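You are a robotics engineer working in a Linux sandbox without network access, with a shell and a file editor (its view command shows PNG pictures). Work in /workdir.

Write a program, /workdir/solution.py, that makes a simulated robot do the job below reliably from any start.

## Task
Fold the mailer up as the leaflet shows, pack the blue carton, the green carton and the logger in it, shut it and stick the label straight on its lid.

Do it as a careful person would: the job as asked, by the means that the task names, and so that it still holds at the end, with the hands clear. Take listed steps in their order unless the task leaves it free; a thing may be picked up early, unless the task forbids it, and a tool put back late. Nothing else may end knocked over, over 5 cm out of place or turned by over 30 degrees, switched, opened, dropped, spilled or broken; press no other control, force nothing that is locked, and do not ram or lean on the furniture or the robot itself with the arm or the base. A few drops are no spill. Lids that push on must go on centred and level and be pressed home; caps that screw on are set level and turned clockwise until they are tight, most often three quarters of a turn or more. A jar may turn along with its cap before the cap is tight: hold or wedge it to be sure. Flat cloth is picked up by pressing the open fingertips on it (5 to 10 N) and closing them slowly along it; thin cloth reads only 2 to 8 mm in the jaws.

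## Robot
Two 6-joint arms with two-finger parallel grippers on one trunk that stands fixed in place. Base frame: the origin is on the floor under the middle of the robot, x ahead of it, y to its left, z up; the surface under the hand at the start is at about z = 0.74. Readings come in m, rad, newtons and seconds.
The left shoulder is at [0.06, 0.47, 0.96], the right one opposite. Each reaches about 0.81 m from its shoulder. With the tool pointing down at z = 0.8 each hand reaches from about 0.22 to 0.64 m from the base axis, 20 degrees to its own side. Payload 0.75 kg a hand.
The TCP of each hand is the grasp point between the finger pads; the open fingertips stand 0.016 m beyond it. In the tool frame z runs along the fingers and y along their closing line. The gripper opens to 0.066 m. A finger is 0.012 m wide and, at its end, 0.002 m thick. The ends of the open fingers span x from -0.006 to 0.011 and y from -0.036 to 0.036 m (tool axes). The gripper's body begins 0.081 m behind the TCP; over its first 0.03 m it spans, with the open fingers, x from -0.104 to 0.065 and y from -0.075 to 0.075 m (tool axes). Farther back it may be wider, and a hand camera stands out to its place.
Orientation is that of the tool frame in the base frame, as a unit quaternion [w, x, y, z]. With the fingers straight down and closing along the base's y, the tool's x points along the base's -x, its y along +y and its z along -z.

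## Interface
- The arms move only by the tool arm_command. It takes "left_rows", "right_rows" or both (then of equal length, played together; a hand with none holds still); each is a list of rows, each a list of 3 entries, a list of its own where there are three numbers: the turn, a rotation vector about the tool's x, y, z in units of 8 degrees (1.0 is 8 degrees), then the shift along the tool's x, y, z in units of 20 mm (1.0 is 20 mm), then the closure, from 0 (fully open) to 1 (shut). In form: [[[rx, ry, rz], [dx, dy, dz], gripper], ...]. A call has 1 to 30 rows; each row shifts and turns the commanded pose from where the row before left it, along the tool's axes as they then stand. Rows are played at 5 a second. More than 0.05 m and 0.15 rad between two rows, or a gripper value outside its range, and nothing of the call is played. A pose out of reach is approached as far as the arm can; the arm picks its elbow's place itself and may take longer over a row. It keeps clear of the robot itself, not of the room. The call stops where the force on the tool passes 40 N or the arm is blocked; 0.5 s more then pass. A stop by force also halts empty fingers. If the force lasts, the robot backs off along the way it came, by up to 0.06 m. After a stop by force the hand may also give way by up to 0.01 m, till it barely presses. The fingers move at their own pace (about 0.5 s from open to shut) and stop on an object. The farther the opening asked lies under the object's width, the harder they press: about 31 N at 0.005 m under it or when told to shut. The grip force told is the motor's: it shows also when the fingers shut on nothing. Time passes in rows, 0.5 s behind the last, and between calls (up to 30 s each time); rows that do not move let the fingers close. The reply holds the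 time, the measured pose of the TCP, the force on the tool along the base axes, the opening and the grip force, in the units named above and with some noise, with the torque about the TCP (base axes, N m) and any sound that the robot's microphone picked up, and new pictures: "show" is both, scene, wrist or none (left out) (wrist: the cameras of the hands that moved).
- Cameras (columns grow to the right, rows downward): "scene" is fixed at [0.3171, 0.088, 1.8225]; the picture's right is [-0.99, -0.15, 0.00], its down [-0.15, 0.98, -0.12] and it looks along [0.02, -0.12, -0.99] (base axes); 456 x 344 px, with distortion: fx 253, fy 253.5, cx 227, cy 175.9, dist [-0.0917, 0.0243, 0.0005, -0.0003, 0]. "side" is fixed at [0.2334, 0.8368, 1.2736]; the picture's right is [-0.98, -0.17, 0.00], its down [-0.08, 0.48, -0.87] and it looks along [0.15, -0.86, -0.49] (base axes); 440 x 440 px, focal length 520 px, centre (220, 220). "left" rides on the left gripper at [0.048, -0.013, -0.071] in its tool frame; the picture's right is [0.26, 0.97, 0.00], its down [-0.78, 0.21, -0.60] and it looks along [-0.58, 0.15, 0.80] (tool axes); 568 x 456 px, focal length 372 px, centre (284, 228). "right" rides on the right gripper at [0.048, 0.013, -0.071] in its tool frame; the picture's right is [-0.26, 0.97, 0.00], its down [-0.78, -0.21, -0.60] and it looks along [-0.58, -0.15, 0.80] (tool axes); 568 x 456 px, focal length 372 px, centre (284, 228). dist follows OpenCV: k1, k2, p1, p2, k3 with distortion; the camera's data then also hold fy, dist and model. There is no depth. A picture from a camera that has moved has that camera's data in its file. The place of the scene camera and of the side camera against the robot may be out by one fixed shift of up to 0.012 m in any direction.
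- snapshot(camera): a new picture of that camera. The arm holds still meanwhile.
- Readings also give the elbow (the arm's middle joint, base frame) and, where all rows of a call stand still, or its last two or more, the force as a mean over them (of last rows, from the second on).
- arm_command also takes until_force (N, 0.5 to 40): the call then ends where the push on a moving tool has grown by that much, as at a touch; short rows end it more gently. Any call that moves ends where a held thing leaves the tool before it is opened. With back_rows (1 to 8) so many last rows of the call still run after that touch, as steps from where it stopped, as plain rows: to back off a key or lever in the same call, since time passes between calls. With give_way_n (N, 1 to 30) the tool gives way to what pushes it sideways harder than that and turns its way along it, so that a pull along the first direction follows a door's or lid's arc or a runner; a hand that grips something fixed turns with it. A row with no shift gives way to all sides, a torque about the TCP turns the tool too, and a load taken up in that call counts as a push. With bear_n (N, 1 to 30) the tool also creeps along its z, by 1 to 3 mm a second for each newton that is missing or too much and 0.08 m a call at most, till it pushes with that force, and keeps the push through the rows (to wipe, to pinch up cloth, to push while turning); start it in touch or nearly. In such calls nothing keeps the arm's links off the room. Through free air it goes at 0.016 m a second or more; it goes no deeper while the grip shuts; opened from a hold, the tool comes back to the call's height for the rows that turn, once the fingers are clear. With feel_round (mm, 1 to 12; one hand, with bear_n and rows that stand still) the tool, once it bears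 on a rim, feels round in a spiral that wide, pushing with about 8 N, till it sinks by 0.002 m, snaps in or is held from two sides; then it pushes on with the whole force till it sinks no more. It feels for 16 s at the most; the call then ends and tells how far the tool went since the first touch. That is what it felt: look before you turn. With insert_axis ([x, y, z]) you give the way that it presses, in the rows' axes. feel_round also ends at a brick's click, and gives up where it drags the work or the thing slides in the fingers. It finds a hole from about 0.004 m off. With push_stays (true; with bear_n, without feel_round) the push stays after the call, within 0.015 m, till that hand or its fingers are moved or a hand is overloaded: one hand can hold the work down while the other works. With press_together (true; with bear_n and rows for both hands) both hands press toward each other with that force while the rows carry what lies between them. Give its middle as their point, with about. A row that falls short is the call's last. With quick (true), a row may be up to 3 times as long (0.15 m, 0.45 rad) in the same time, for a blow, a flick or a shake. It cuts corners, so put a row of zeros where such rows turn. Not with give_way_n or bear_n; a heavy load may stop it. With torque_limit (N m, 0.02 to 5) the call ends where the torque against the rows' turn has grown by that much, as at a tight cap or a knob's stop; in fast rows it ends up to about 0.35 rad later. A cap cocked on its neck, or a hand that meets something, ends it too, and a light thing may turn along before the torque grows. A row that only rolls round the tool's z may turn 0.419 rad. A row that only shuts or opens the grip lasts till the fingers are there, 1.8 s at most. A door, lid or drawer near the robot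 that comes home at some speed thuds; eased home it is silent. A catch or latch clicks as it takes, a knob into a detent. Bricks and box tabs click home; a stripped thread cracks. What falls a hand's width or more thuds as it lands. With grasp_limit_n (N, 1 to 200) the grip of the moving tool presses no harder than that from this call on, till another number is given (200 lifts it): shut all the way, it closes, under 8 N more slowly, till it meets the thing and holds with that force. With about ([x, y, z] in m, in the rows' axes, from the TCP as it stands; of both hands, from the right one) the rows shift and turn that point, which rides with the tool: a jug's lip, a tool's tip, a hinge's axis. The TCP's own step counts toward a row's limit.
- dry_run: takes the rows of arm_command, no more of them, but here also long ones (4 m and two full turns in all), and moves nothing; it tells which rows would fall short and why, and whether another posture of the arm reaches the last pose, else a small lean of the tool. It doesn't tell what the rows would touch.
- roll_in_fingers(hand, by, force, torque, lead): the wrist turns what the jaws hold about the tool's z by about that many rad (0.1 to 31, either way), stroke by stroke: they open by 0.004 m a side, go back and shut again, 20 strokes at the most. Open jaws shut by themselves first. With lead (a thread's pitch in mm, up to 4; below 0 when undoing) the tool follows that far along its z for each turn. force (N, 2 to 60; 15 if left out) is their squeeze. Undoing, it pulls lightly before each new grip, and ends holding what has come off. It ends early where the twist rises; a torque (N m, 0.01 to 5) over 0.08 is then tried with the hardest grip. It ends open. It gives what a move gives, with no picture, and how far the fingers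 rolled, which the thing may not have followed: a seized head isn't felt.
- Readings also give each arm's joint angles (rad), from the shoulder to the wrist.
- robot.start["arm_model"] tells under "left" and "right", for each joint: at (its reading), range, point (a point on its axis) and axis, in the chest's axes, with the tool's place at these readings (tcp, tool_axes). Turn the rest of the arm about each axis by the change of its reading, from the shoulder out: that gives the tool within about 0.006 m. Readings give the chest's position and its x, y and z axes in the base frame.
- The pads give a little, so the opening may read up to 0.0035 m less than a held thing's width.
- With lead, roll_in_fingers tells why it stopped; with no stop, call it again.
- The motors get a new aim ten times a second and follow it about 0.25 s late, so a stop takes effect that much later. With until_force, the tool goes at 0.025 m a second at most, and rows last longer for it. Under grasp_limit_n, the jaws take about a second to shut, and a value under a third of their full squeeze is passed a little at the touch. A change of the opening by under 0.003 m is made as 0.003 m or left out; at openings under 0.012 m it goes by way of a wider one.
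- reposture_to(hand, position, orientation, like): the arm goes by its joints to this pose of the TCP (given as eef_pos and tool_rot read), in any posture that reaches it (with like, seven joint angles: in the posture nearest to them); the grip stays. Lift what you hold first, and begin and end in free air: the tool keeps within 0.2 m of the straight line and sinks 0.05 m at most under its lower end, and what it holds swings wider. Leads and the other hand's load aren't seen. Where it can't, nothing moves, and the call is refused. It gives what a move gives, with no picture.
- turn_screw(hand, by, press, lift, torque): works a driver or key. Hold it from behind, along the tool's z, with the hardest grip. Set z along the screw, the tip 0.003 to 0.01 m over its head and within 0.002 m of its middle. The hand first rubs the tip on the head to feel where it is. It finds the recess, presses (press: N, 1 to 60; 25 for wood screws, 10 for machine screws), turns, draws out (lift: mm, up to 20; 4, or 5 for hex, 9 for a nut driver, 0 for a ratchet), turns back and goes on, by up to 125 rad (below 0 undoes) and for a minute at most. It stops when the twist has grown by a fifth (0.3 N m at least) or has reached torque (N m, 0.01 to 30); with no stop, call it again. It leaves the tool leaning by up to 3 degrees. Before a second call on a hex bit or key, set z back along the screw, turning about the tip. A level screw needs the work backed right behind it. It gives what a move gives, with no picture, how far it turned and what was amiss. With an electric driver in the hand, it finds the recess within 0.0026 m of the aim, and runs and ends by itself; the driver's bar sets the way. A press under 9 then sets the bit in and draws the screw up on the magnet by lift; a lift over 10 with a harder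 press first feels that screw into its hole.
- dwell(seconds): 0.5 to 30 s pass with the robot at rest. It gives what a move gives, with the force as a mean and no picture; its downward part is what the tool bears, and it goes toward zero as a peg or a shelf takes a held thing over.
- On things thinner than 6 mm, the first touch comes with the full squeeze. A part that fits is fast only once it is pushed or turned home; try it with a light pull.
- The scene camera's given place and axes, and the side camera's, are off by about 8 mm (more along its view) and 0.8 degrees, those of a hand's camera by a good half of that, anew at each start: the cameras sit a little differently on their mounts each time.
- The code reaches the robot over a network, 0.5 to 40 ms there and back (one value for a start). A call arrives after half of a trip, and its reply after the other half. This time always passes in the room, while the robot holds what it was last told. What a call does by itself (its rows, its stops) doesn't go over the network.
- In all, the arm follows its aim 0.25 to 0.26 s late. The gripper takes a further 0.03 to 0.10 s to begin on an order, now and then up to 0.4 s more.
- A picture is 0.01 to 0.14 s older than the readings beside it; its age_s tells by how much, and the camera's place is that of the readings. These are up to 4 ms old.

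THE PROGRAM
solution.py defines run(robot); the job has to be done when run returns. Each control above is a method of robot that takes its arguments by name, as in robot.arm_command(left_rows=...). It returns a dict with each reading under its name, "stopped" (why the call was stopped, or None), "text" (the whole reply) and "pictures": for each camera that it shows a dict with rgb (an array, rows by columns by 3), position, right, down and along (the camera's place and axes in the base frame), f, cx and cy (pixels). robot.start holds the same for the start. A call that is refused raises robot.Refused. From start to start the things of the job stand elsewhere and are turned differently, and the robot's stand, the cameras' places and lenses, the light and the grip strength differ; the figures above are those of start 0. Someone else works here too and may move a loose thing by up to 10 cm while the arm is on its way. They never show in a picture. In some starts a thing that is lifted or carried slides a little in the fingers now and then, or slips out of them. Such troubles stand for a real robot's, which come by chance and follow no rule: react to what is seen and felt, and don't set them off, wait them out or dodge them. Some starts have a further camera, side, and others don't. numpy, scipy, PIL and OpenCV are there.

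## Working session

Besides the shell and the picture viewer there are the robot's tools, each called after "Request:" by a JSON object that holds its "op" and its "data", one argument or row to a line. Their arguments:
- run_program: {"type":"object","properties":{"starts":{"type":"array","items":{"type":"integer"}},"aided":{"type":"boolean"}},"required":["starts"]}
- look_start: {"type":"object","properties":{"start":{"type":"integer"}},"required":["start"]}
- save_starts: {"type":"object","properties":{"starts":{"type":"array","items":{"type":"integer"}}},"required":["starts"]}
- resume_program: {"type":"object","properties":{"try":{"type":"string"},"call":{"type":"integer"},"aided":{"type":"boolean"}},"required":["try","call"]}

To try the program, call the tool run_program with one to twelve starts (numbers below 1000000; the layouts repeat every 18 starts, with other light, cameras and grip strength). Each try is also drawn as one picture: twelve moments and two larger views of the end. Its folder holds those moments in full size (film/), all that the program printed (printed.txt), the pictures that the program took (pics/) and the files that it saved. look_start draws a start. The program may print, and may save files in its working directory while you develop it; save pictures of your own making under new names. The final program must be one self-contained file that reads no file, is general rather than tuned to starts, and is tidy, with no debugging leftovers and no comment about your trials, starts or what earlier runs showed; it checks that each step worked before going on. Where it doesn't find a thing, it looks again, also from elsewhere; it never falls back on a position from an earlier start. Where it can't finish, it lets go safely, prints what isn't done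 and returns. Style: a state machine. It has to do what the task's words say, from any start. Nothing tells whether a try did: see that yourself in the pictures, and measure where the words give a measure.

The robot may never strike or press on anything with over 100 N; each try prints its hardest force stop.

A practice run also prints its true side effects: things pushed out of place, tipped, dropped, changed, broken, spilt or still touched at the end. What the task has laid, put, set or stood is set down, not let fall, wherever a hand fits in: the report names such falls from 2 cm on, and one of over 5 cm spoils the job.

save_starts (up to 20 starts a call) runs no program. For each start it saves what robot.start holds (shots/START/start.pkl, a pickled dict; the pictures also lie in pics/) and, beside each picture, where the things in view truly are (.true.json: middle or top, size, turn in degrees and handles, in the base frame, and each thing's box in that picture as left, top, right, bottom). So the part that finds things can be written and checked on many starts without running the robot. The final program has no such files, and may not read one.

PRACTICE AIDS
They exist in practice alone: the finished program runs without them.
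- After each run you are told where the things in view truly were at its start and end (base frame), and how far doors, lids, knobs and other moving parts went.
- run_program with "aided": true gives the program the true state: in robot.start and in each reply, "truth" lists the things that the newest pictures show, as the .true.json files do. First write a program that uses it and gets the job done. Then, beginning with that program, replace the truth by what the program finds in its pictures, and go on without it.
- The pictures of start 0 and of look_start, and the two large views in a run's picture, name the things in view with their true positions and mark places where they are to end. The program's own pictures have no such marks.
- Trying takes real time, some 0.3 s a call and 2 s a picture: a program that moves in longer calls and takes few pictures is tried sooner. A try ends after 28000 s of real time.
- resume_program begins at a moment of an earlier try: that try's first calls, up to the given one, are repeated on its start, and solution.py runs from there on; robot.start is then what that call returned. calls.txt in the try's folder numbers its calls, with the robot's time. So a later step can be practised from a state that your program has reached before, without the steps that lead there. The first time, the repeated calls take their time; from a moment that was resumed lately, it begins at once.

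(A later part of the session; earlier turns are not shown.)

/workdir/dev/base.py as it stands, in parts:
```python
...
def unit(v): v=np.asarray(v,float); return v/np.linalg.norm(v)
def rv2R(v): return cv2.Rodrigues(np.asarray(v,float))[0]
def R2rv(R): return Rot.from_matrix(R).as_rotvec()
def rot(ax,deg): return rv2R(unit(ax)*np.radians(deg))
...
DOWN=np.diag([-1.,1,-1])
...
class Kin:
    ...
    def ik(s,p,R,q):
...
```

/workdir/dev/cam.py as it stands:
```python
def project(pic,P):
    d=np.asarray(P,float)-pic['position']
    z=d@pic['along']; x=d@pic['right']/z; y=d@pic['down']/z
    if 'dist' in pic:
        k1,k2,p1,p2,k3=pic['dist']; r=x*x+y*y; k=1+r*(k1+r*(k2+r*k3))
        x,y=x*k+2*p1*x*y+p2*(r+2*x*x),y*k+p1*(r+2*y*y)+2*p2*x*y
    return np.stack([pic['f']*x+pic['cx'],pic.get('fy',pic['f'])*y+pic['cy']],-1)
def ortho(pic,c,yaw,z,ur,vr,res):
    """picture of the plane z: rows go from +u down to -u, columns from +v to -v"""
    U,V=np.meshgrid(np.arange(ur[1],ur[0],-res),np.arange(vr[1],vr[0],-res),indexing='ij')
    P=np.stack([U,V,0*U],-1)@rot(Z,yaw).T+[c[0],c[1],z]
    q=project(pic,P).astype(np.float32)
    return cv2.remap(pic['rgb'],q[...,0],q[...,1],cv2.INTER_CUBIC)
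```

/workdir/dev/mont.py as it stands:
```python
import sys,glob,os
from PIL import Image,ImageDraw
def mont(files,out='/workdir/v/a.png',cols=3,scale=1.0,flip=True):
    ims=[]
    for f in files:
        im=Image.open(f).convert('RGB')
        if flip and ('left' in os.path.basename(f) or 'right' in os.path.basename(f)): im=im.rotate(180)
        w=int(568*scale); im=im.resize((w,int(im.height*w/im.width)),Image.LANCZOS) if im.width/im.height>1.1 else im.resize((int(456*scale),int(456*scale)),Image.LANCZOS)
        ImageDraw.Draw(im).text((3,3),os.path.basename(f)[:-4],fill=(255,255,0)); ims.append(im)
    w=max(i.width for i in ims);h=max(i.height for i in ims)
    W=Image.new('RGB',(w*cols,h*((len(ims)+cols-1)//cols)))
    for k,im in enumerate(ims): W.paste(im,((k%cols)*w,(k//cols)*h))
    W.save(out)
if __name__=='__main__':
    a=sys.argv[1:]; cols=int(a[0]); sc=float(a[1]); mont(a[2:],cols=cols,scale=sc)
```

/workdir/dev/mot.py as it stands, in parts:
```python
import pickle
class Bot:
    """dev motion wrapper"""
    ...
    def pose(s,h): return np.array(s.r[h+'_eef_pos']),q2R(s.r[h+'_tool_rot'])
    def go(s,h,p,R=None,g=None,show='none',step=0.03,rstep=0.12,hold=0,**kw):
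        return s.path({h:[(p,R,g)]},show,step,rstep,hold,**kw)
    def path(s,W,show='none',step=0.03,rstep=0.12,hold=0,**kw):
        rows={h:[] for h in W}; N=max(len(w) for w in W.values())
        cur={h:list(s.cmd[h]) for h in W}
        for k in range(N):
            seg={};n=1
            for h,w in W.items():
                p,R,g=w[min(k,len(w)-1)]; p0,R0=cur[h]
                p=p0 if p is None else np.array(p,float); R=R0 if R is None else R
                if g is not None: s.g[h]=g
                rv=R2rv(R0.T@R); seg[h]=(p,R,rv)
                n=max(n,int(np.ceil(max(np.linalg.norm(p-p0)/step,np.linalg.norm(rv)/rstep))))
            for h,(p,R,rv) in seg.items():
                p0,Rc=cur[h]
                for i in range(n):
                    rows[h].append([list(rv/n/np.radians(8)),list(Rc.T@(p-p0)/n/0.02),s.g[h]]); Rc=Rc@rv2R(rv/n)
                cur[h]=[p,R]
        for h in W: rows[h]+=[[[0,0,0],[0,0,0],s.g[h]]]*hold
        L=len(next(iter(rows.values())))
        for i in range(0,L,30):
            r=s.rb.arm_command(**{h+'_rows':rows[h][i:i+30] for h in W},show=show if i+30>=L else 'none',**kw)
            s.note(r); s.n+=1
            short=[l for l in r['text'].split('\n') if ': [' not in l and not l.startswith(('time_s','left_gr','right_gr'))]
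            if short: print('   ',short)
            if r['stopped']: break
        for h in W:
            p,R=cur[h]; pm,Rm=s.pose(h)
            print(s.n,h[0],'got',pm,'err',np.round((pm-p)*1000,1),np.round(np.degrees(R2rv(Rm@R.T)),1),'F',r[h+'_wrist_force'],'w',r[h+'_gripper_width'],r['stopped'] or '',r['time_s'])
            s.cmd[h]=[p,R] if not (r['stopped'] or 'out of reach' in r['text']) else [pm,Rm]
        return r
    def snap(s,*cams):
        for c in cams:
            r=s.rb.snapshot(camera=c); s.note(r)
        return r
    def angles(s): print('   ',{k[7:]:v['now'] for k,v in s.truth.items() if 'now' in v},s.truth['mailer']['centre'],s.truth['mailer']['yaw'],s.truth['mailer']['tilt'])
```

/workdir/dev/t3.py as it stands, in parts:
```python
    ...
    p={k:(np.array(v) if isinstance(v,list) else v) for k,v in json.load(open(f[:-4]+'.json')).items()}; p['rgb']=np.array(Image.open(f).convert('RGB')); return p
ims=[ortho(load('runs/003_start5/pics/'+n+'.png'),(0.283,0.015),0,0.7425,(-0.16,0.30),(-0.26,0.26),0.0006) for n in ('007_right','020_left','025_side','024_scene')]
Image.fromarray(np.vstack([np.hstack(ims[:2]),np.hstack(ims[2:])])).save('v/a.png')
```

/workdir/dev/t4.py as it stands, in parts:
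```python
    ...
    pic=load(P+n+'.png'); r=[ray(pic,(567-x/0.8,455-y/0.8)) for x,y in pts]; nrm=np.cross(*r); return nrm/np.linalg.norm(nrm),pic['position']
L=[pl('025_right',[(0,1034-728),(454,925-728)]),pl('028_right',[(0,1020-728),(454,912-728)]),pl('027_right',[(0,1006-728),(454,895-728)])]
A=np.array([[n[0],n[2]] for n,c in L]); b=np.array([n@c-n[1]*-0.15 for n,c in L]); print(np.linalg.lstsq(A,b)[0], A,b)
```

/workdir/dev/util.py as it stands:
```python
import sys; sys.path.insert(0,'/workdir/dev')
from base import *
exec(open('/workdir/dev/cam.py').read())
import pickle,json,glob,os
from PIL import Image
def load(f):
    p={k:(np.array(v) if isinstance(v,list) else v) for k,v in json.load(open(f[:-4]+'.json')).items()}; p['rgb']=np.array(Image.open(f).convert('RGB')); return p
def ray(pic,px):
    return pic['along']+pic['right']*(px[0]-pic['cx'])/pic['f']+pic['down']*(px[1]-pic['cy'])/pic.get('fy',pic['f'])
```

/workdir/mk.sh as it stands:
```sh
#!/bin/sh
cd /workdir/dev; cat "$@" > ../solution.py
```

View /workdir/v/a.png

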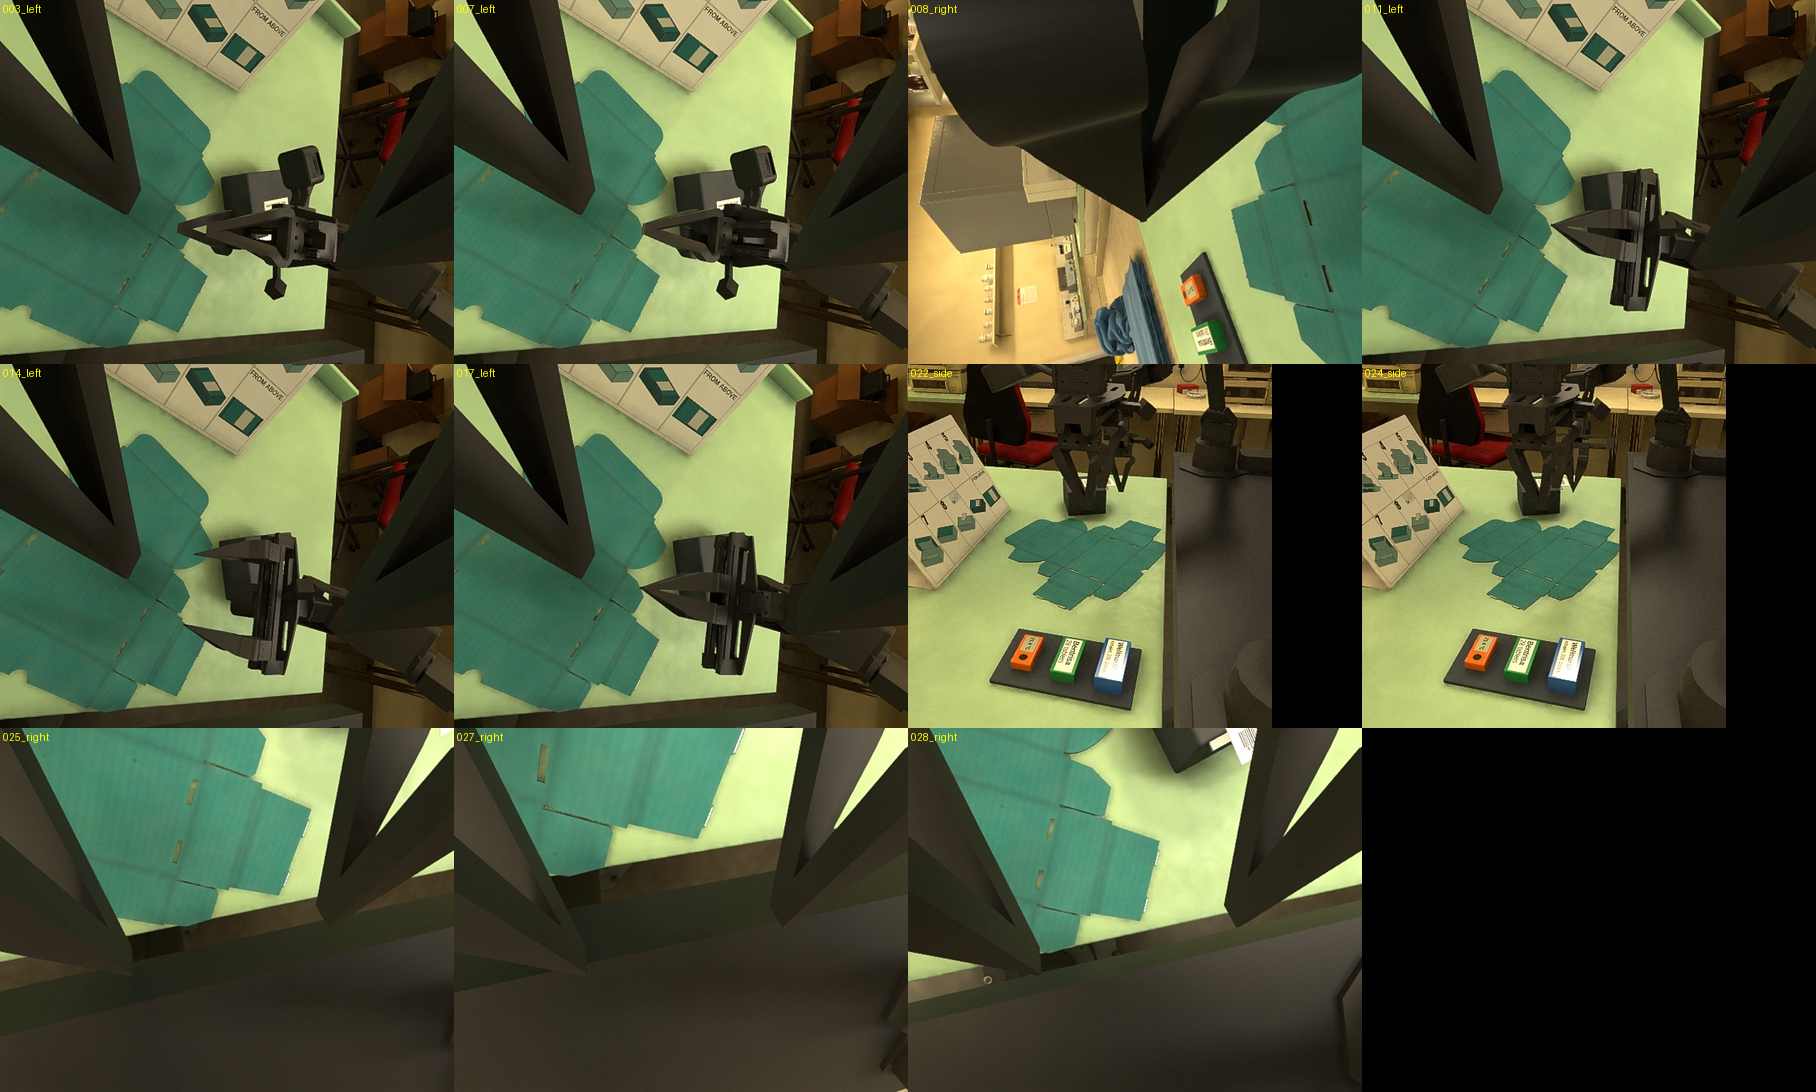

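```bash
cd /workdir; echo $PYTHONPATH; rm v/a.png; python3 dev/t4.py
```

```text
[0.19166949 0.84209808] [[-0.79633773  0.60472469]
 [-0.96033324  0.27867533]
 [-0.73386773  0.67920747]] [0.35449173 0.05106336 0.43299184]
```

View /workdir/v/a.png

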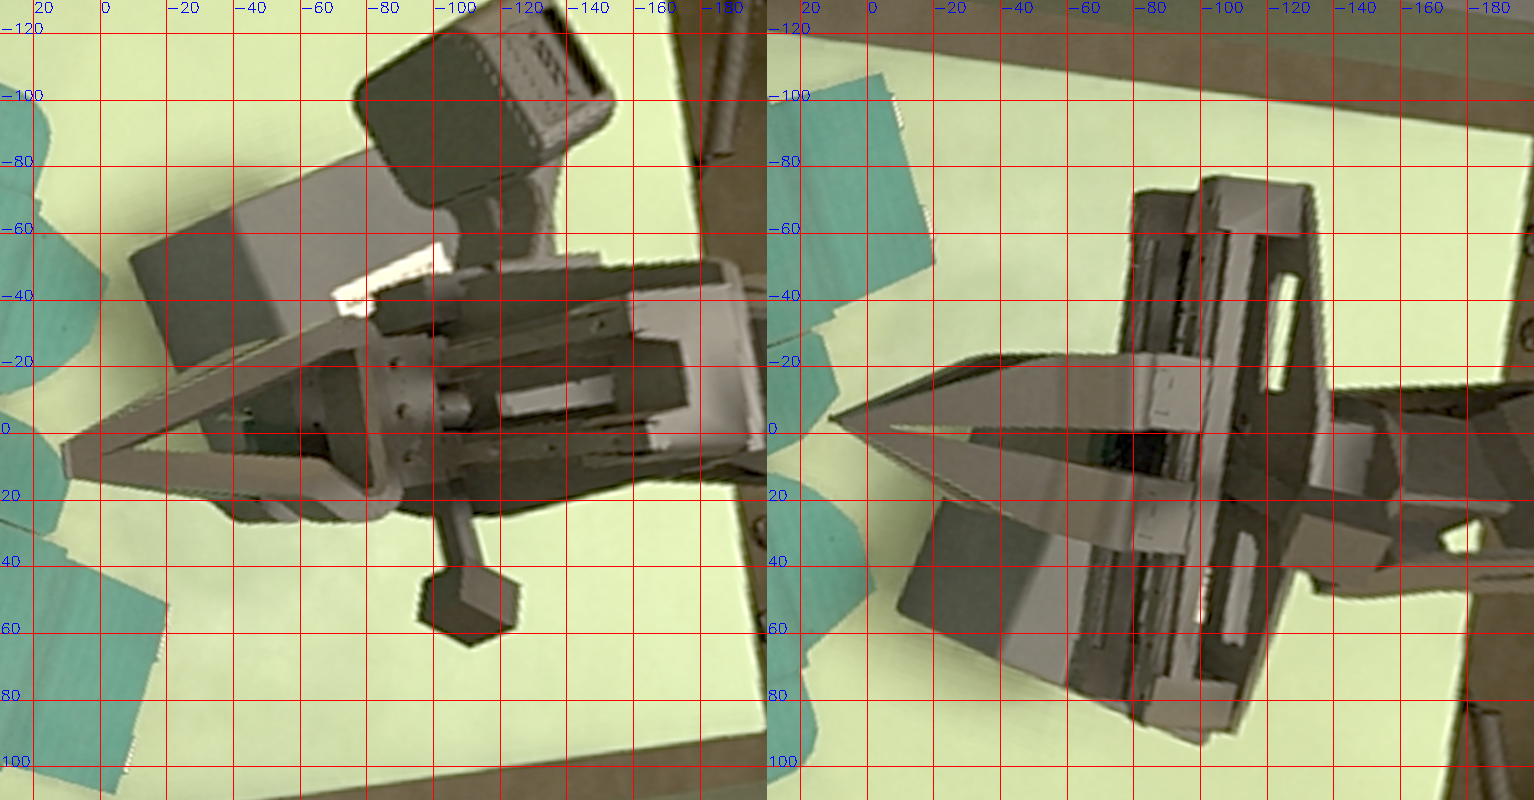

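```bash
cd /workdir
cat > dev/e3.py <<'EOF'
def tcp(tip,R,side=0,w=0.066): return np.array(tip)-R@np.array([0.003,side*w/2,0.016])
def run(robot):
    b=Bot(robot); c=np.array(b.truth['mailer']['centre']); c[2]=0.74
    RL=rot(X,-10)@DOWN
    b.go('right',[0.34,-0.25,0.95],DOWN)
    b.go('left',tcp(c+[0,0.02,0.08],RL),RL,g=1)
    for z in (0.02,0.01,0.005,0.002,0,-0.003,-0.006,-0.01,-0.015):
        b.go('left',tcp(c+[0,0.02,z],RL),RL,hold=2)
    R=rot(X,15)@DOWN
    T=lambda v,z: tcp(c+[0,v,z],R,-1)
    b.go('right',T(-0.225,0.12),R,g=0)
    b.go('right',T(-0.225,0.02),R,g=0,show='wrist')
    for z in (0.01,0.005,0.002,0,-0.003):
        b.go('right',T(-0.225,z),R,hold=2)
    b.snap('right')
    for v in (-0.218,-0.214,-0.210,-0.206):
        b.go('right',T(v,-0.003),R,hold=2)
    b.snap('right');b.angles()
    for v,z in ((-0.205,0.002),(-0.204,0.006),(-0.203,0.010),(-0.2,0.015),(-0.19,0.02),(-0.17,0.03)):
        b.go('right',T(v,z),R,hold=1,show='wrist',step=0.003);b.angles()
EOF
./mk.sh base.py mot.py e3.py
```

```text
(no output)
```

Request:
{"op": "run_program", "data": {
  "starts": [17],
  "aided": true
}}

```text
start 17: the program ran to its end; ended at 37 s after 30 calls; force stops 0; side effects: wj mailer is still touched; picture: runs/005_start17/film.png
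truly, at the start (base frame, m): mailer middle [0.34, 0.048, 0.741], turned -90.0 degrees; blue carton middle [0.439, 0.474, 0.763], turned -26.0 degrees; mailer inside top [0.344, 0.048, 0.743], turned -90.0 degrees; green carton middle [0.406, 0.407, 0.758], turned -26.0 degrees; logger middle [0.374, 0.342, 0.757], turned -26.0 degrees; label middle [0.359, -0.316, 0.815], turned -83.0 degrees; mailer front wall middle [0.258, 0.048, 0.741], turned to -0.0 degrees (shut 90.0, open 0.0); mailer right front ear middle [0.26, -0.068, 0.741], turned to -0.0 degrees (shut 90.0, open 0.0); mailer right outer wall middle [0.34, -0.075, 0.741], turned to -0.0 degrees (shut 90.0, open 0.0); mailer right wall top middle [0.34, -0.106, 0.741], turned to 0.0 degrees (shut 90.0, open 0.0); mailer back wall middle [0.421, 0.049, 0.741], turned to -0.0 degrees (shut 90.0, open 0.0); mailer right inner wall middle [0.34, -0.136, 0.741], turned to 0.0 degrees (shut 90.0, open 0.0); mailer right back ear middle [0.42, -0.067, 0.741], turned to 0.0 degrees (shut 90.0, open 0.0); mailer left front ear middle [0.259, 0.164, 0.741], turned to -0.0 degrees (shut 90.0, open 0.0); mailer left outer wall middle [0.339, 0.172, 0.741], turned to -0.0 degrees (shut 90.0, open 0.0); mailer left wall top middle [0.339, 0.203, 0.741], turned to 0.0 degrees (shut 90.0, open 0.0)
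truly, at the end (base frame, m): mailer middle [0.342, 0.044, 0.741], turned -90.0 degrees; blue carton middle [0.439, 0.474, 0.763], turned -26.0 degrees; mailer inside top [0.346, 0.044, 0.743], turned -90.0 degrees; green carton middle [0.406, 0.407, 0.758], turned -26.0 degrees; logger middle [0.374, 0.342, 0.757], turned -26.0 degrees; label middle [0.359, -0.316, 0.815], turned -83.0 degrees; mailer right wall top middle [0.343, -0.111, 0.742], turned to -0.0 degrees (shut 90.0, open 0.0); mailer right outer wall middle [0.343, -0.08, 0.741], turned to 0.0 degrees (shut 90.0, open 0.0); mailer right inner wall middle [0.343, -0.141, 0.742], turned to -0.0 degrees (shut 90.0, open 0.0); mailer back wall middle [0.424, 0.044, 0.741], turned to 0.0 degrees (shut 90.0, open 0.0); mailer front wall middle [0.261, 0.043, 0.742], turned to 0.1 degrees (shut 90.0, open 0.0); mailer right back ear middle [0.423, -0.072, 0.742], turned to 0.0 degrees (shut 90.0, open 0.0); mailer right front ear middle [0.263, -0.073, 0.742], turned to 0.0 degrees (shut 90.0, open 0.0); mailer left outer wall middle [0.342, 0.167, 0.742], turned to 0.1 degrees (shut 90.0, open 0.0); mailer left back ear middle [0.422, 0.16, 0.742], turned to 0.0 degrees (shut 90.0, open 0.0); mailer left front ear middle [0.262, 0.159, 0.742], turned to 0.0 degrees (shut 90.0, open 0.0)
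truly, parts that move: mailer front wall turns from 90 (shut) to 0 (open) degrees: -0 at the start, -0 to 0.1 on the way, 0.1 at the end; mailer right front ear turns from 90 (shut) to 0 (open) degrees: -0 at the start, -0 to -0 on the way, 0 at the end; mailer right outer wall turns from 90 (shut) to 0 (open) degrees: -0 at the start, -0 to 0.1 on the way, 0 at the end; mailer right wall top turns from 90 (shut) to 0 (open) degrees: 0 at the start, 0 to 0 on the way, -0 at the end; mailer back wall turns from 90 (shut) to 0 (open) degrees: -0 at the start, -0 to -0 on the way, 0 at the end; mailer right inner wall turns from 90 (shut) to 0 (open) degrees: 0 at the start, 0 to 0 on the way, -0 at the end; mailer right back ear turns from 90 (shut) to 0 (open) degrees: 0 at the start, 0 to 0 on the way, 0 at the end; mailer left front ear turns from 90 (shut) to 0 (open) degrees: -0 at the start, -0 to -0 on the way, 0 at the end
0.0, 'right inner wall': -0.0, 'right back ear': 0.0, 'left front ear': 0.0, 'left outer wall': 0.1, 'left wall top': -0.0, 'right lid wing': 0.0, 'left inner wall': 0.0, 'left back ear': 0.0, 'lid': 0.0} [0.342, 0.044, 0.741] -90.0 0
24 r got [ 0.342  -0.1344  0.7667] err [-1.  -6.1 -3.3] [-0.3  0.7 -0.4] F [-4.8, -6.9, -1.7] w 0.066  30.8
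    {'front wall': 0.1, 'right front ear': 0.0, 'right outer wall': 0.1, 'right wall top': -0.0, 'back wall': 0.0, 'right inner wall': -0.0, 'right back ear': 0.0, 'left front ear': 0.0, 'left outer wall': 0.1, 'left wall top': -0.0, 'right lid wing': 0.0, 'left inner wall': 0.0, 'left back ear': 0.0, 'lid': 0.0} [0.342, 0.044, 0.741] -90.0 0
25 r got [ 0.3408 -0.1318  0.7686] err [-2.2 -4.5 -5.4] [-0.4  1.  -0.3] F [-0.8, -1.2, -4.0] w 0.066  31.9
    {'front wall': 0.1, 'right front ear': 0.0, 'right outer wall': 0.0, 'right wall top': -0.0, 'back wall': 0.0, 'right inner wall': -0.0, 'right back ear': 0.0, 'left front ear': 0.0, 'left outer wall': 0.1, 'left wall top': -0.0, 'right lid wing': 0.0, 'left inner wall': 0.0, 'left back ear': 0.0, 'lid': 0.0} [0.342, 0.044, 0.741] -90.0 0
26 r got [ 0.339  -0.1281  0.7713] err [-4.  -3.8 -7.7] [-0.5  1.2 -0.3] F [-0.4, -1.2, -6.6] w 0.066  33.1
    {'front wall': 0.1, 'right front ear': 0.0, 'right outer wall': 0.0, 'right wall top': -0.0, 'back wall': 0.0, 'right inner wall': -0.0, 'right back ear': 0.0, 'left front ear': 0.0, 'left outer wall': 0.1, 'left wall top': -0.0, 'right lid wing': 0.0, 'left inner wall': 0.0, 'left back ear': 0.0, 'lid': 0.0} [0.342, 0.044, 0.741] -90.0 0
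27 r got [ 0.34   -0.1172  0.7786] err [-3.  -2.9 -5.4] [-0.3  0.8 -0.2] F [-2.6, -1.2, -4.6] w 0.066  34.6
    {'front wall': 0.1, 'right front ear': 0.0, 'right outer wall': 0.0, 'right wall top': -0.0, 'back wall': 0.0, 'right inner wall': -0.0, 'right back ear': 0.0, 'left front ear': 0.0, 'left outer wall': 0.1, 'left wall top': -0.0, 'right lid wing': 0.0, 'left inner wall': 0.0, 'left back ear': 0.0, 'lid': 0.0} [0.342, 0.044, 0.741] -90.0 0
28 r got [ 0.3407 -0.0973  0.7936] err [-2.3 -3.  -0.4] [-0.1  0.6 -0.2] F [-4.7, -4.2, -1.3] w 0.066  37.0
    {'front wall': 0.1, 'right front ear': 0.0, 'right outer wall': 0.0, 'right wall top': -0.0, 'back wall': 0.0, 'right inner wall': -0.0, 'right back ear': 0.0, 'left front ear': 0.0, 'left outer wall': 0.1, 'left wall top': -0.0, 'right lid wing': 0.0, 'left inner wall': 0.0, 'left back ear': 0.0, 'lid': 0.0} [0.342, 0.044, 0.741] -90.0 0
```

```bash
cd /workdir; grep -v "{'" runs/005_start17/printed.txt | head -24;  python3 dev/mont.py 4 0.7 $(ls runs/005_start17/pics/*.png | grep -v 000_ | head -8)
```

```text
1 r got [ 0.3403 -0.2496  0.9474] err [ 0.3  0.4 -2.6] [ 0.2  0.5 -0.3] F [7.8, 6.1, -0.2] w 0.066  2.4
2 l got [0.3428 0.0749 0.8357] err [-0.2  4.1 -0.1] [0.6 0.  0.1] F [-4.5, 5.7, 0.8] w 0.0  5.1
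3 l got [0.3469 0.0697 0.7799] err [ 3.9 -1.1  4.1] [ 0.  -0.3  0.3] F [1.7, 0.2, 3.0] w 0.0  6.4
4 l got [0.347  0.0695 0.7706] err [ 4.  -1.3  4.8] [-0.1 -0.3  0.1] F [1.7, -1.3, 2.7] w 0.0  7.5
5 l got [0.3469 0.0697 0.765 ] err [ 3.9 -1.1  4.2] [-0.1 -0.3  0.1] F [0.3, -1.1, 4.4] w 0.0  8.7
6 l got [0.3467 0.0699 0.7615] err [ 3.7 -0.9  3.7] [-0.1 -0.3  0.1] F [1.4, -1.1, 3.0] w 0.0  9.8
7 l got [0.3467 0.0699 0.76  ] err [ 3.7 -0.9  4.2] [-0.1 -0.3  0.1] F [1.1, -1.3, 3.9] w 0.0  10.9
8 l got [0.3467 0.0701 0.7594] err [ 3.7 -0.7  6.6] [-0.1 -0.4  0.2] F [-1.6, 2.7, 10.1] w 0.0  12.1
9 l got [0.3473 0.069  0.7593] err [ 4.3 -1.8  9.5] [-0.4 -0.5  0. ] F [-1.0, 3.3, 13.5] w 0.0  13.2
10 l got [0.3481 0.0684 0.7591] err [ 5.1 -2.4 13.3] [-0.7 -0.7 -0.1] F [-3.7, 6.2, 19.3] w 0.0  14.3
11 l got [0.3489 0.0669 0.7591] err [ 5.9 -3.9 18.3] [-1.1 -0.9 -0. ] F [-7.7, 11.5, 25.5] w 0.0  15.4
12 r got [ 0.3402 -0.1522  0.8861] err [-2.8 -2.9  2.1] [-0.1  0.1 -0.1] F [-6.7, -5.6, 0.2] w 0.066  17.0
13 r got [ 0.3441 -0.1461  0.7905] err [1.1 3.2 6.5] [ 0.6 -0.6 -0.1] F [1.0, 2.4, 3.7] w 0.066  18.3
14 r got [ 0.3436 -0.1456  0.7794] err [0.6 3.7 5.4] [ 0.9 -0.2 -0. ] F [0.0, 1.1, 2.9] w 0.066  19.4
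15 r got [ 0.3434 -0.1458  0.7743] err [0.4 3.5 5.3] [0.7 0.  0. ] F [1.0, -0.3, 4.2] w 0.066  20.6
16 r got [ 0.3432 -0.1457  0.7718] err [0.2 3.6 5.8] [ 0.7 -0.1 -0. ] F [0.9, -0.2, 3.5] w 0.066  21.7
17 r got [ 0.3433 -0.1456  0.7701] err [0.3 3.7 6.1] [ 0.7 -0.1 -0. ] F [-0.7, 1.3, 2.6] w 0.066  22.8
18 r got [ 0.3428 -0.1463  0.7658] err [-0.2  3.   4.8] [0.6 0.1 0. ] F [-1.8, -1.7, 5.5] w 0.066  24.0
19 r got [ 0.3438 -0.146   0.7658] err [ 0.8 -3.7  4.8] [ 0.3  0.5 -1. ] F [-8.6, -11.0, 11.9] w 0.066  25.1
20 r got [ 0.3445 -0.1457  0.7657] err [ 1.5 -7.4  4.7] [ 0.1  0.9 -1.6] F [-10.3, -14.1, 12.8] w 0.066  26.2
21 r got [ 0.345  -0.1456  0.7653] err [  2.  -11.3   4.3] [-0.3  1.2 -2.3] F [-12.1, -17.8, 17.1] w 0.066  27.4
22 r got [ 0.3455 -0.1453  0.7651] err [  2.5 -15.    4.1] [-0.5  1.5 -2.7] F [-15.1, -22.8, 20.7] w 0.066  28.5
23 r got [ 0.3431 -0.1343  0.7665] err [ 0.1 -5.   0.5] [ 0.1  0.4 -0.4] F [-2.8, -5.8, 2.1] w 0.066  29.7
24 r got [ 0.342  -0.1344  0.7667] err [-1.  -6.1 -3.3] [-0.3  0.7 -0.4] F [-4.8, -6.9, -1.7] w 0.066  30.8
```

View /workdir/v/a.png

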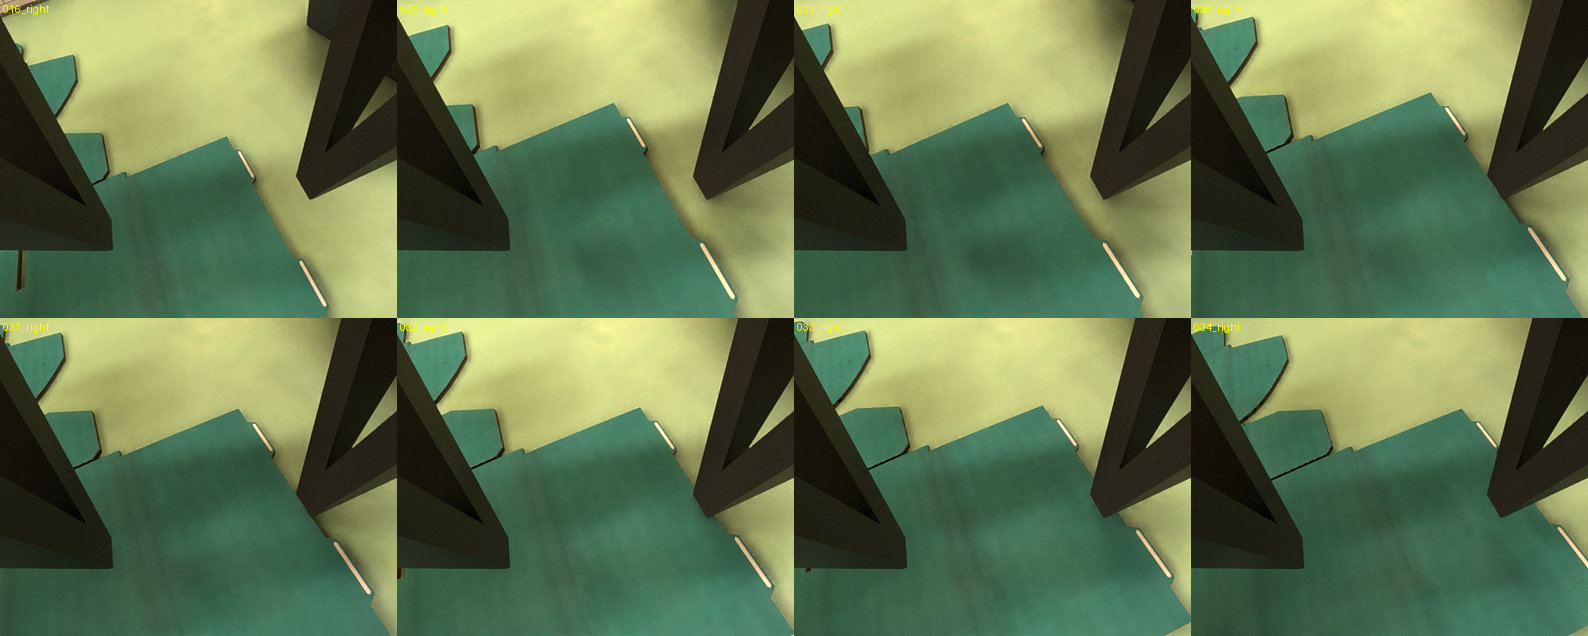

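```bash
cd /workdir; cat > dev/model.py <<'EOF'
TABLE=0.74
CARD=0.0028
def _blank():
    """Panels of the blank: parent, a point of the crease, its axis and the outline, flat, in mm (u to the lid, v to the left)."""
    def both(half): return half+[(u,-v) for u,v in reversed(half)]
    P={'base':(None,(0,0),(0,1),both([(-54,95.8),(54,95.8)])),
       'front':('base',(-54,0),(0,1),both([(-54,92.4),(-108.8,92.4),(-108.8,12),(-101,8.5),(-98,3)])),
       'back':('base',(54,0),(0,-1),both([(54,92.4),(108.9,92.4)])),
       'lid':('back',(108.9,0),(0,-1),both([(108.9,84.4),(214.3,84.4)])),
       'tuck':('lid',(214.3,0),(0,-1),both([(214.3,80),(240,80),(249,78),(256,73),(261,66),(263,58)]))}
    for side,s in (('left',1),('right',-1)):
        m=lambda pts:[(u,s*v) for u,v in pts]
        ear=[(56.8,92.4),(56.8,138),(61,142),(91,142),(106,118),(107,92.4)]
        P[side+' back ear']=('back',(0,s*92.4),(s,0),m(ear))
        P[side+' front ear']=('front',(0,s*92.4),(s,0),m([(-u,v) for u,v in ear]))
        P[side+' wing']=('lid',(0,s*84.4),(s,0),m([(112,84.4),(114,93),(121,104),(137,119),(158,130),(191,130),(207,84.4)]))
        P[side+' outer']=('base',(0,s*95.8),(s,0),m([(-55,95.8),(55,95.8),(55,150.8),(-55,150.8)]))
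        P[side+' top']=(side+' outer',(0,s*150.8),(s,0),m([(-51,150.8),(51,150.8),(51,157.4),(-51,157.4)]))
        P[side+' inner']=(side+' top',(0,s*157.4),(s,0),m([(-51,157.4),(51,157.4),(48.5,211),(-48.5,211)]))
    return {n:(par,np.array([*p,CARD*500])/1000,np.array([*a,0.]),np.array([[u,v,CARD*500] for u,v in o])/1000) for n,(par,p,a,o) in P.items()}
BLANK=_blank()
def panel_poses(angles):
    T={'base':(np.eye(3),np.zeros(3))}
    for n,(par,p,a,_) in BLANK.items():
        if par:
            R,t=T[par]; r=rv2R(a*np.radians(angles.get(n,0.)))
            T[n]=(R@r,t+R@(p-r@p))
    return T
def _samples(step=0.005):
    S={}
    for n,(_,_,_,o) in BLANK.items():
        sign=np.sign(np.cross(o,np.roll(o,-1,0))[:,2].sum()); pts=[];dirs=[]
        for a,b in zip(o,np.roll(o,-1,0)):
            k=max(1,int(round(np.linalg.norm(b-a)/step)))
            for i in range(k): pts.append(a+(b-a)*(i+.5)/k); dirs.append(unit(b-a)*sign)
        S[n]=(np.array(pts),np.array(dirs))
    return S
SAMPLES=_samples()
EOF
cat > dev/fit.py <<'EOF'
def cam_of(pic):
    return np.column_stack([pic['right'],pic['down'],pic['along']]),np.array(pic['position'],float)
def pix(pic,D):
    z=np.maximum(D[...,2],0.01); x=D[...,0]/z; y=D[...,1]/z
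    if 'dist' in pic:
        k1,k2,p1,p2,k3=pic['dist']; r=np.minimum(x*x+y*y,2.); k=1+r*(k1+r*(k2+r*k3))
        x,y=x*k+2*p1*x*y+p2*(r+2*x*x),y*k+p1*(r+2*y*y)+2*p2*x*y
    return np.stack([pic['f']*x+pic['cx']-0.5,pic.get('fy',pic['f'])*y+pic['cy']-0.5],-1)
def sample(im,q):
    sh=q.shape[:-1]; q=q.reshape(-1,sh[-1],2).astype(np.float32)
    return cv2.remap(im,q[...,0],q[...,1],cv2.INTER_LINEAR,borderMode=cv2.BORDER_REPLICATE).reshape(*sh,*im.shape[2:])
def prep(pic):
    if 'teal' in pic: return pic
    a=cv2.GaussianBlur(pic['rgb'].astype(np.float32),(0,0),0.8); r,g,b=a[...,0],a[...,1],a[...,2]
    pic['teal']=(((g-r)/(g+r+8)>0.14)&(b>0.5*g)&(b<1.15*g)).astype(np.float32)
    pic['table']=((g>70)&(g>r*0.93)&((g-r)/(g+r+8)<0.14)&(b<0.85*g)).astype(np.float32)
    pic['red']=np.ascontiguousarray(r)
    return pic
def contour(pic,Rc,pc,angles,names):
    """outline points (mailer frame) that the model shows against the table, with pixel and outward normal"""
    T=panel_poses(angles); H,W=pic['rgb'].shape[:2]; mask=np.zeros((H,W),np.uint8)
    pj=lambda P:pix(pic,(P-pc)@Rc)
    for n,(R,t) in T.items():
        o=BLANK[n][3]@R.T+t
        if ((o-pc)@Rc[:,2]).min()>0.012: cv2.fillPoly(mask,[np.round(pj(o)*8).astype(np.int32)],1,shift=3)
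    out=[]
    for n in names:
        R,t=T[n]; F,D=SAMPLES[n]; P=F@R.T+t
        q=pj(P); d=pj(P+D@R.T*1e-4)-q; nr=np.stack([-d[:,1],d[:,0]],1); nr/=np.linalg.norm(nr,axis=1,keepdims=True)+1e-12
        nr*=np.sign((nr*(pj(P+np.cross(D,Z)@R.T*1e-4)-q)).sum(1))[:,None]
        F=F+Z*CARD/2*np.sign((nr*(pj(P+R[:,2]*1e-4)-q)).sum(1))[:,None]
        P=F@R.T+t; q=pj(P)
        ok=(q>3).all(1)&(q<[W-4,H-4]).all(1)&((P-pc)@Rc[:,2]>0.03)
        ok&=sample(mask,q[:,None]+nr[:,None]*np.array([2.5,5,9])[:,None]).max(1)==0
        out+=[(n,F[ok],q[ok],nr[ok])]
    return out
def search(pic,q,nr,rng):
    s=np.arange(-rng-8,rng+8.1,0.5); Q=q[:,None]+nr[:,None]*s[:,None]
    red,teal,tab=(sample(pic[k],Q) for k in ('red','teal','table'))
    k=np.arange(16,len(s)-16)
    g=(red[:,k+2]-red[:,k-2])/(red[:,k+2]+red[:,k-2]+200)
    ok=(np.maximum(np.maximum(teal[:,k-6],teal[:,k-11]),teal[:,k-16])>0.5)&(tab[:,k+6]>0.5)&(g>0.03)
    sc=g*ok*(1-0.5*(s[k]/(rng+1))**2); j=np.clip(sc.argmax(1),1,len(k)-2); i=np.arange(len(q))
    a,b,c=g[i,j-1],g[i,j],g[i,j+1]
    return s[k][j]+0.5*np.clip(0.5*(a-c)/np.minimum(a-2*b+c,-1e-6),-1,1),sc[i,j]>0
def fit_cam(pic,Rc,pc,angles={},names=None,pivot=None,sp=0.01,sr=2.,free=(),ranges=(30,20,12,8,5,3,3)):
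    """camera pose in the mailer frame"""
    prep(pic); names=names or list(BLANK); pivot=pc if pivot is None else pivot
    sig=np.r_[[sp]*3,[np.radians(sr)]*3,[15.]*len(free)]; x=np.zeros(len(sig))
    def state(x):
        v=x*sig; r=rv2R(v[3:6]); A=dict(angles)
        for n,d in zip(free,v[6:]): A[n]=A.get(n,0)+d
        return r@Rc,pivot+r@(pc-pivot)+v[:3],A
    for rng in ranges:
        C=contour(pic,*state(x),names); q=np.vstack([c[2] for c in C]); nr=np.vstack([c[3] for c in C])
        if len(q)<5: return None
        d,ok=search(pic,q,nr,rng); tgt=q+nr*d[:,None]
        def res(x):
            R,p,A=state(x); T=panel_poses(A); P=np.vstack([F@T[n][0].T+T[n][1] for n,F,_,_ in C])
            return ((pix(pic,(P-p)@R)-tgt)*nr).sum(1)[ok]
        r=res(x); J=np.stack([(res(x+1e-3*e)-r)/1e-3 for e in np.eye(len(x))],1); dx=np.zeros(len(x))
        for c in (rng,rng/2,rng/3,rng/4):
            w=1/(1+((r+J@dx)/c)**2)**2/max(2.,rng/2)**2; Hs=J.T@(J*w[:,None])+np.eye(len(x))
            dx=-np.linalg.solve(Hs,J.T@(w*r)+x)
        x=x+dx
    r=res(x); R,p,A=state(x)
    return dict(R=R,p=p,angles=A,n=int((abs(r)<1.5).sum()),of=len(q),rms=np.sqrt(np.mean(np.minimum(r*r,4))),cov=np.linalg.inv(Hs)*np.outer(sig,sig),q=q,tgt=tgt[ok])
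def overlay(pic,Rc,pc,angles,sc=2):
    im=cv2.resize(pic['rgb'],None,fx=sc,fy=sc,interpolation=cv2.INTER_CUBIC)
    for n,(R,t) in panel_poses(angles).items():
        o=BLANK[n][3]@R.T+t
        if ((o-pc)@Rc[:,2]).min()>0.01: cv2.polylines(im,[np.round(((pix(pic,(o-pc)@Rc)+.5)*sc-.5)*8).astype(np.int32)],True,(255,0,255),1,cv2.LINE_AA,3)
    return im
EOF
cat >> dev/util.py <<'EOF'
for _f in ('model','fit'): exec(open(f'/workdir/dev/{_f}.py').read())
def in_mailer(pic,c,yaw):
    R,p=cam_of(pic); M=rot(Z,yaw); return M.T@R,M.T@(p-[c[0],c[1],TABLE])
EOF
cat > dev/t5.py <<'EOF'
from util import *
import time
acc=0;wt=0;res=0.00025
U,V=np.meshgrid(np.arange(0.275,-0.12,-res),np.arange(0.0,0.225,res),indexing='ij')
items=[(f'runs/003_start5/pics/{n}.png',(0.283,0.015),0) for n in ('007_right','008_right','010_right','011_right','020_left','022_left')]+[(f'runs/004_start0/pics/{n}.png',(0.334,-0.028),-24) for n in ('003_left','025_right','028_right','000_right')]
for f,c,yaw in items:
    pic=load(f); R,p=in_mailer(pic,c,yaw); t=time.time(); F=fit_cam(pic,R,p)
    print(f[-13:],F['n'],F['of'],round(F['rms'],2),np.round((F['p']-p)*1000,1),np.round(np.degrees(R2rv(F['R']@R.T)),2),round(time.time()-t,2))
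    for s in (1,-1):
        P=np.stack([U,s*V,0*U+CARD],-1); D=(P-F['p'])@F['R']; q=pix(pic,D)
        im=sample(pic['rgb'].astype(np.float32),q); good=cv2.erode(np.maximum(cv2.dilate(np.maximum(pic['teal'],pic['table']),np.ones((7,7))),0),np.ones((13,13)))
        w=sample(good,q)*(q>2).all(-1)*(q<[565,453]).all(-1)/np.linalg.norm(D,axis=-1)**4
        acc=acc+im*w[...,None]; wt=wt+w
im=(acc/(wt[...,None]+1e-9)).clip(0,255); im=(255*(im/255)**0.8).astype(np.uint8)
for n,(par,_,_,o) in BLANK.items():
    for u,v,_ in o:
        if v>=0: cv2.circle(im,(int(v/res),int((0.275-u)/res)),2,(255,0,0),-1)
for u in range(-110,280,10): cv2.putText(im,str(u),(0,int((275-u)/1000/res)+4),0,0.35,(0,0,255)); 
Image.fromarray(im).save('v/a.png')
EOF
python3 dev/t5.py
```

```text
007_right.png 188 242 0.34 [ 2.6  6.4 -3.1] [-1.36 -0.68 -0.35] 0.04
008_right.png 139 168 0.47 [ 3.1  2.  -2.2] [-0.69 -0.19  0.29] 0.04
010_right.png 95 101 0.7 [ 1.3  1.2 -3.3] [-0.42  0.02  0.77] 0.04
011_right.png 89 104 0.6 [ 3.7 -0.1 -4. ] [-0.19  0.28  0.16] 0.04
/020_left.png 212 263 0.44 [ 2.4 -6.6 -6.5] [-0.72 -0.38  0.38] 0.04
/022_left.png 112 127 0.67 [ 2.8 -5.1 -6.2] [-0.97 -0.13  0.44] 0.04
/003_left.png 176 237 0.37 [  3.4  -2.6 -12.6] [ 1.48 -3.34 -3.71] 0.04
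025_right.png 75 105 0.35 [0.  1.3 8.5] [-0.92  0.57  1.18] 0.04
028_right.png 85 120 0.41 [-3.4 -1.5  7.9] [-0.79  0.37  0.93] 0.04
000_right.png 210 222 0.36 [-0.4 -3.9  1.3] [-1.09  0.17  0.39] 0.04
```

View /workdir/v/a.png

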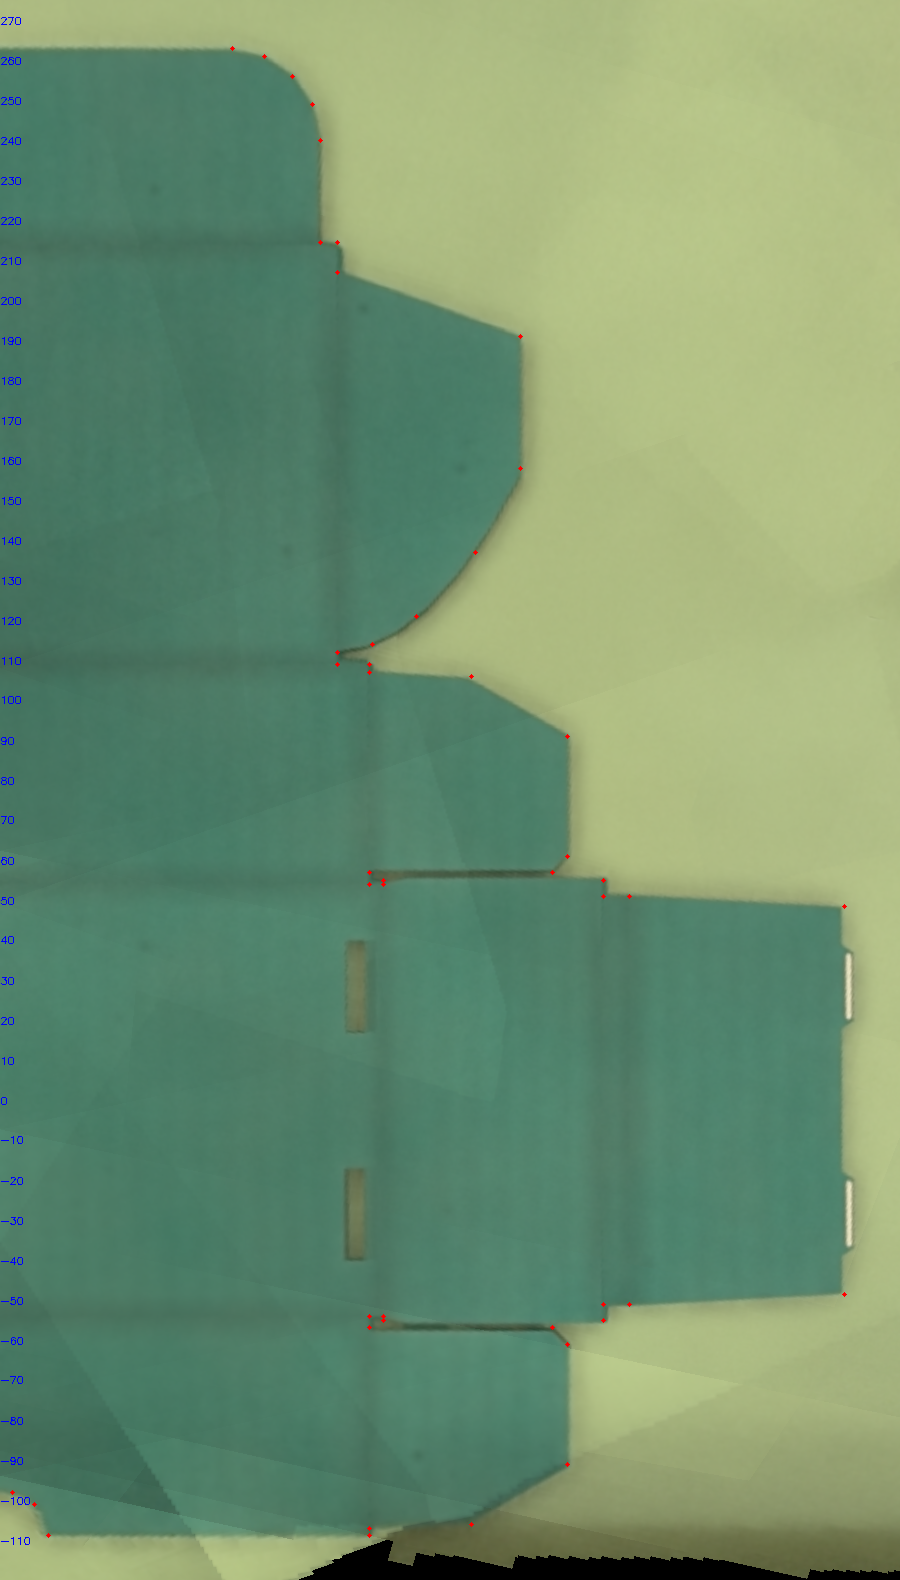

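```bash
cd /workdir; python3 - <<'EOF'
s=open('dev/model.py').read()
s=s.replace("(48.5,211),(-48.5,211)","(48.5,210.6),(38,210.6),(36.5,213.4),(20,213.4),(18.5,210.6),(-18.5,210.6),(-20,213.4),(-36.5,213.4),(-38,210.6),(-48.5,210.6)").replace("(158,130)","(156.5,130)").replace("(106,118)","(105.3,118)")
open('dev/model.py','w').write(s)
EOF
cat > dev/e4.py <<'EOF'
def run(robot):
    b=Bot(robot); rng=np.random.default_rng(int(robot.start['left_eef_pos'][0]*1e4)); D=[]
    import builtins; builtins_print=print
    for h,s in (('right',-1),('left',1)):
        o='left' if h=='right' else 'right'; K=Kin(robot.start,h)
        b.go(o,[0.28,-s*0.4,1.03],DOWN)
        n=0
        while n<10:
            p=np.array([rng.uniform(0.27,0.42),s*rng.uniform(-0.05,0.15),rng.uniform(0.86,0.95)])
            R=rot(X,-s*rng.uniform(0,45))@rot(Y,rng.uniform(-10,30))@DOWN@rot(Z,rng.uniform(-40,40))
            q,e=K.ik(p,R,K.at)
            if e>1e-3 or q[2]<0.8: continue
            n+=1
            for k in range(6):
                r=b.go(h,p,R,show='wrist' if k in(0,) else 'none',hold=k%2*2)
                D.append((h,p,R,{a:v for a,v in r.items() if a!='text'}))
                p=p+rng.normal(0,1,3)*rng.choice([0.002,0.005,0.01]); R=rv2R(rng.normal(0,0.02,3))@R
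    pickle.dump((robot.start,D),open('cal.pkl','wb'))
EOF
sed -i 's/^            print(s.n,h\[0\]/            if not QUIET: print(s.n,h[0]/; s/^import pickle/import pickle\nQUIET=False/' dev/mot.py; echo "QUIET=True" >> dev/e4.py; ./mk.sh base.py mot.py e4.py
```

```text
(no output)
```

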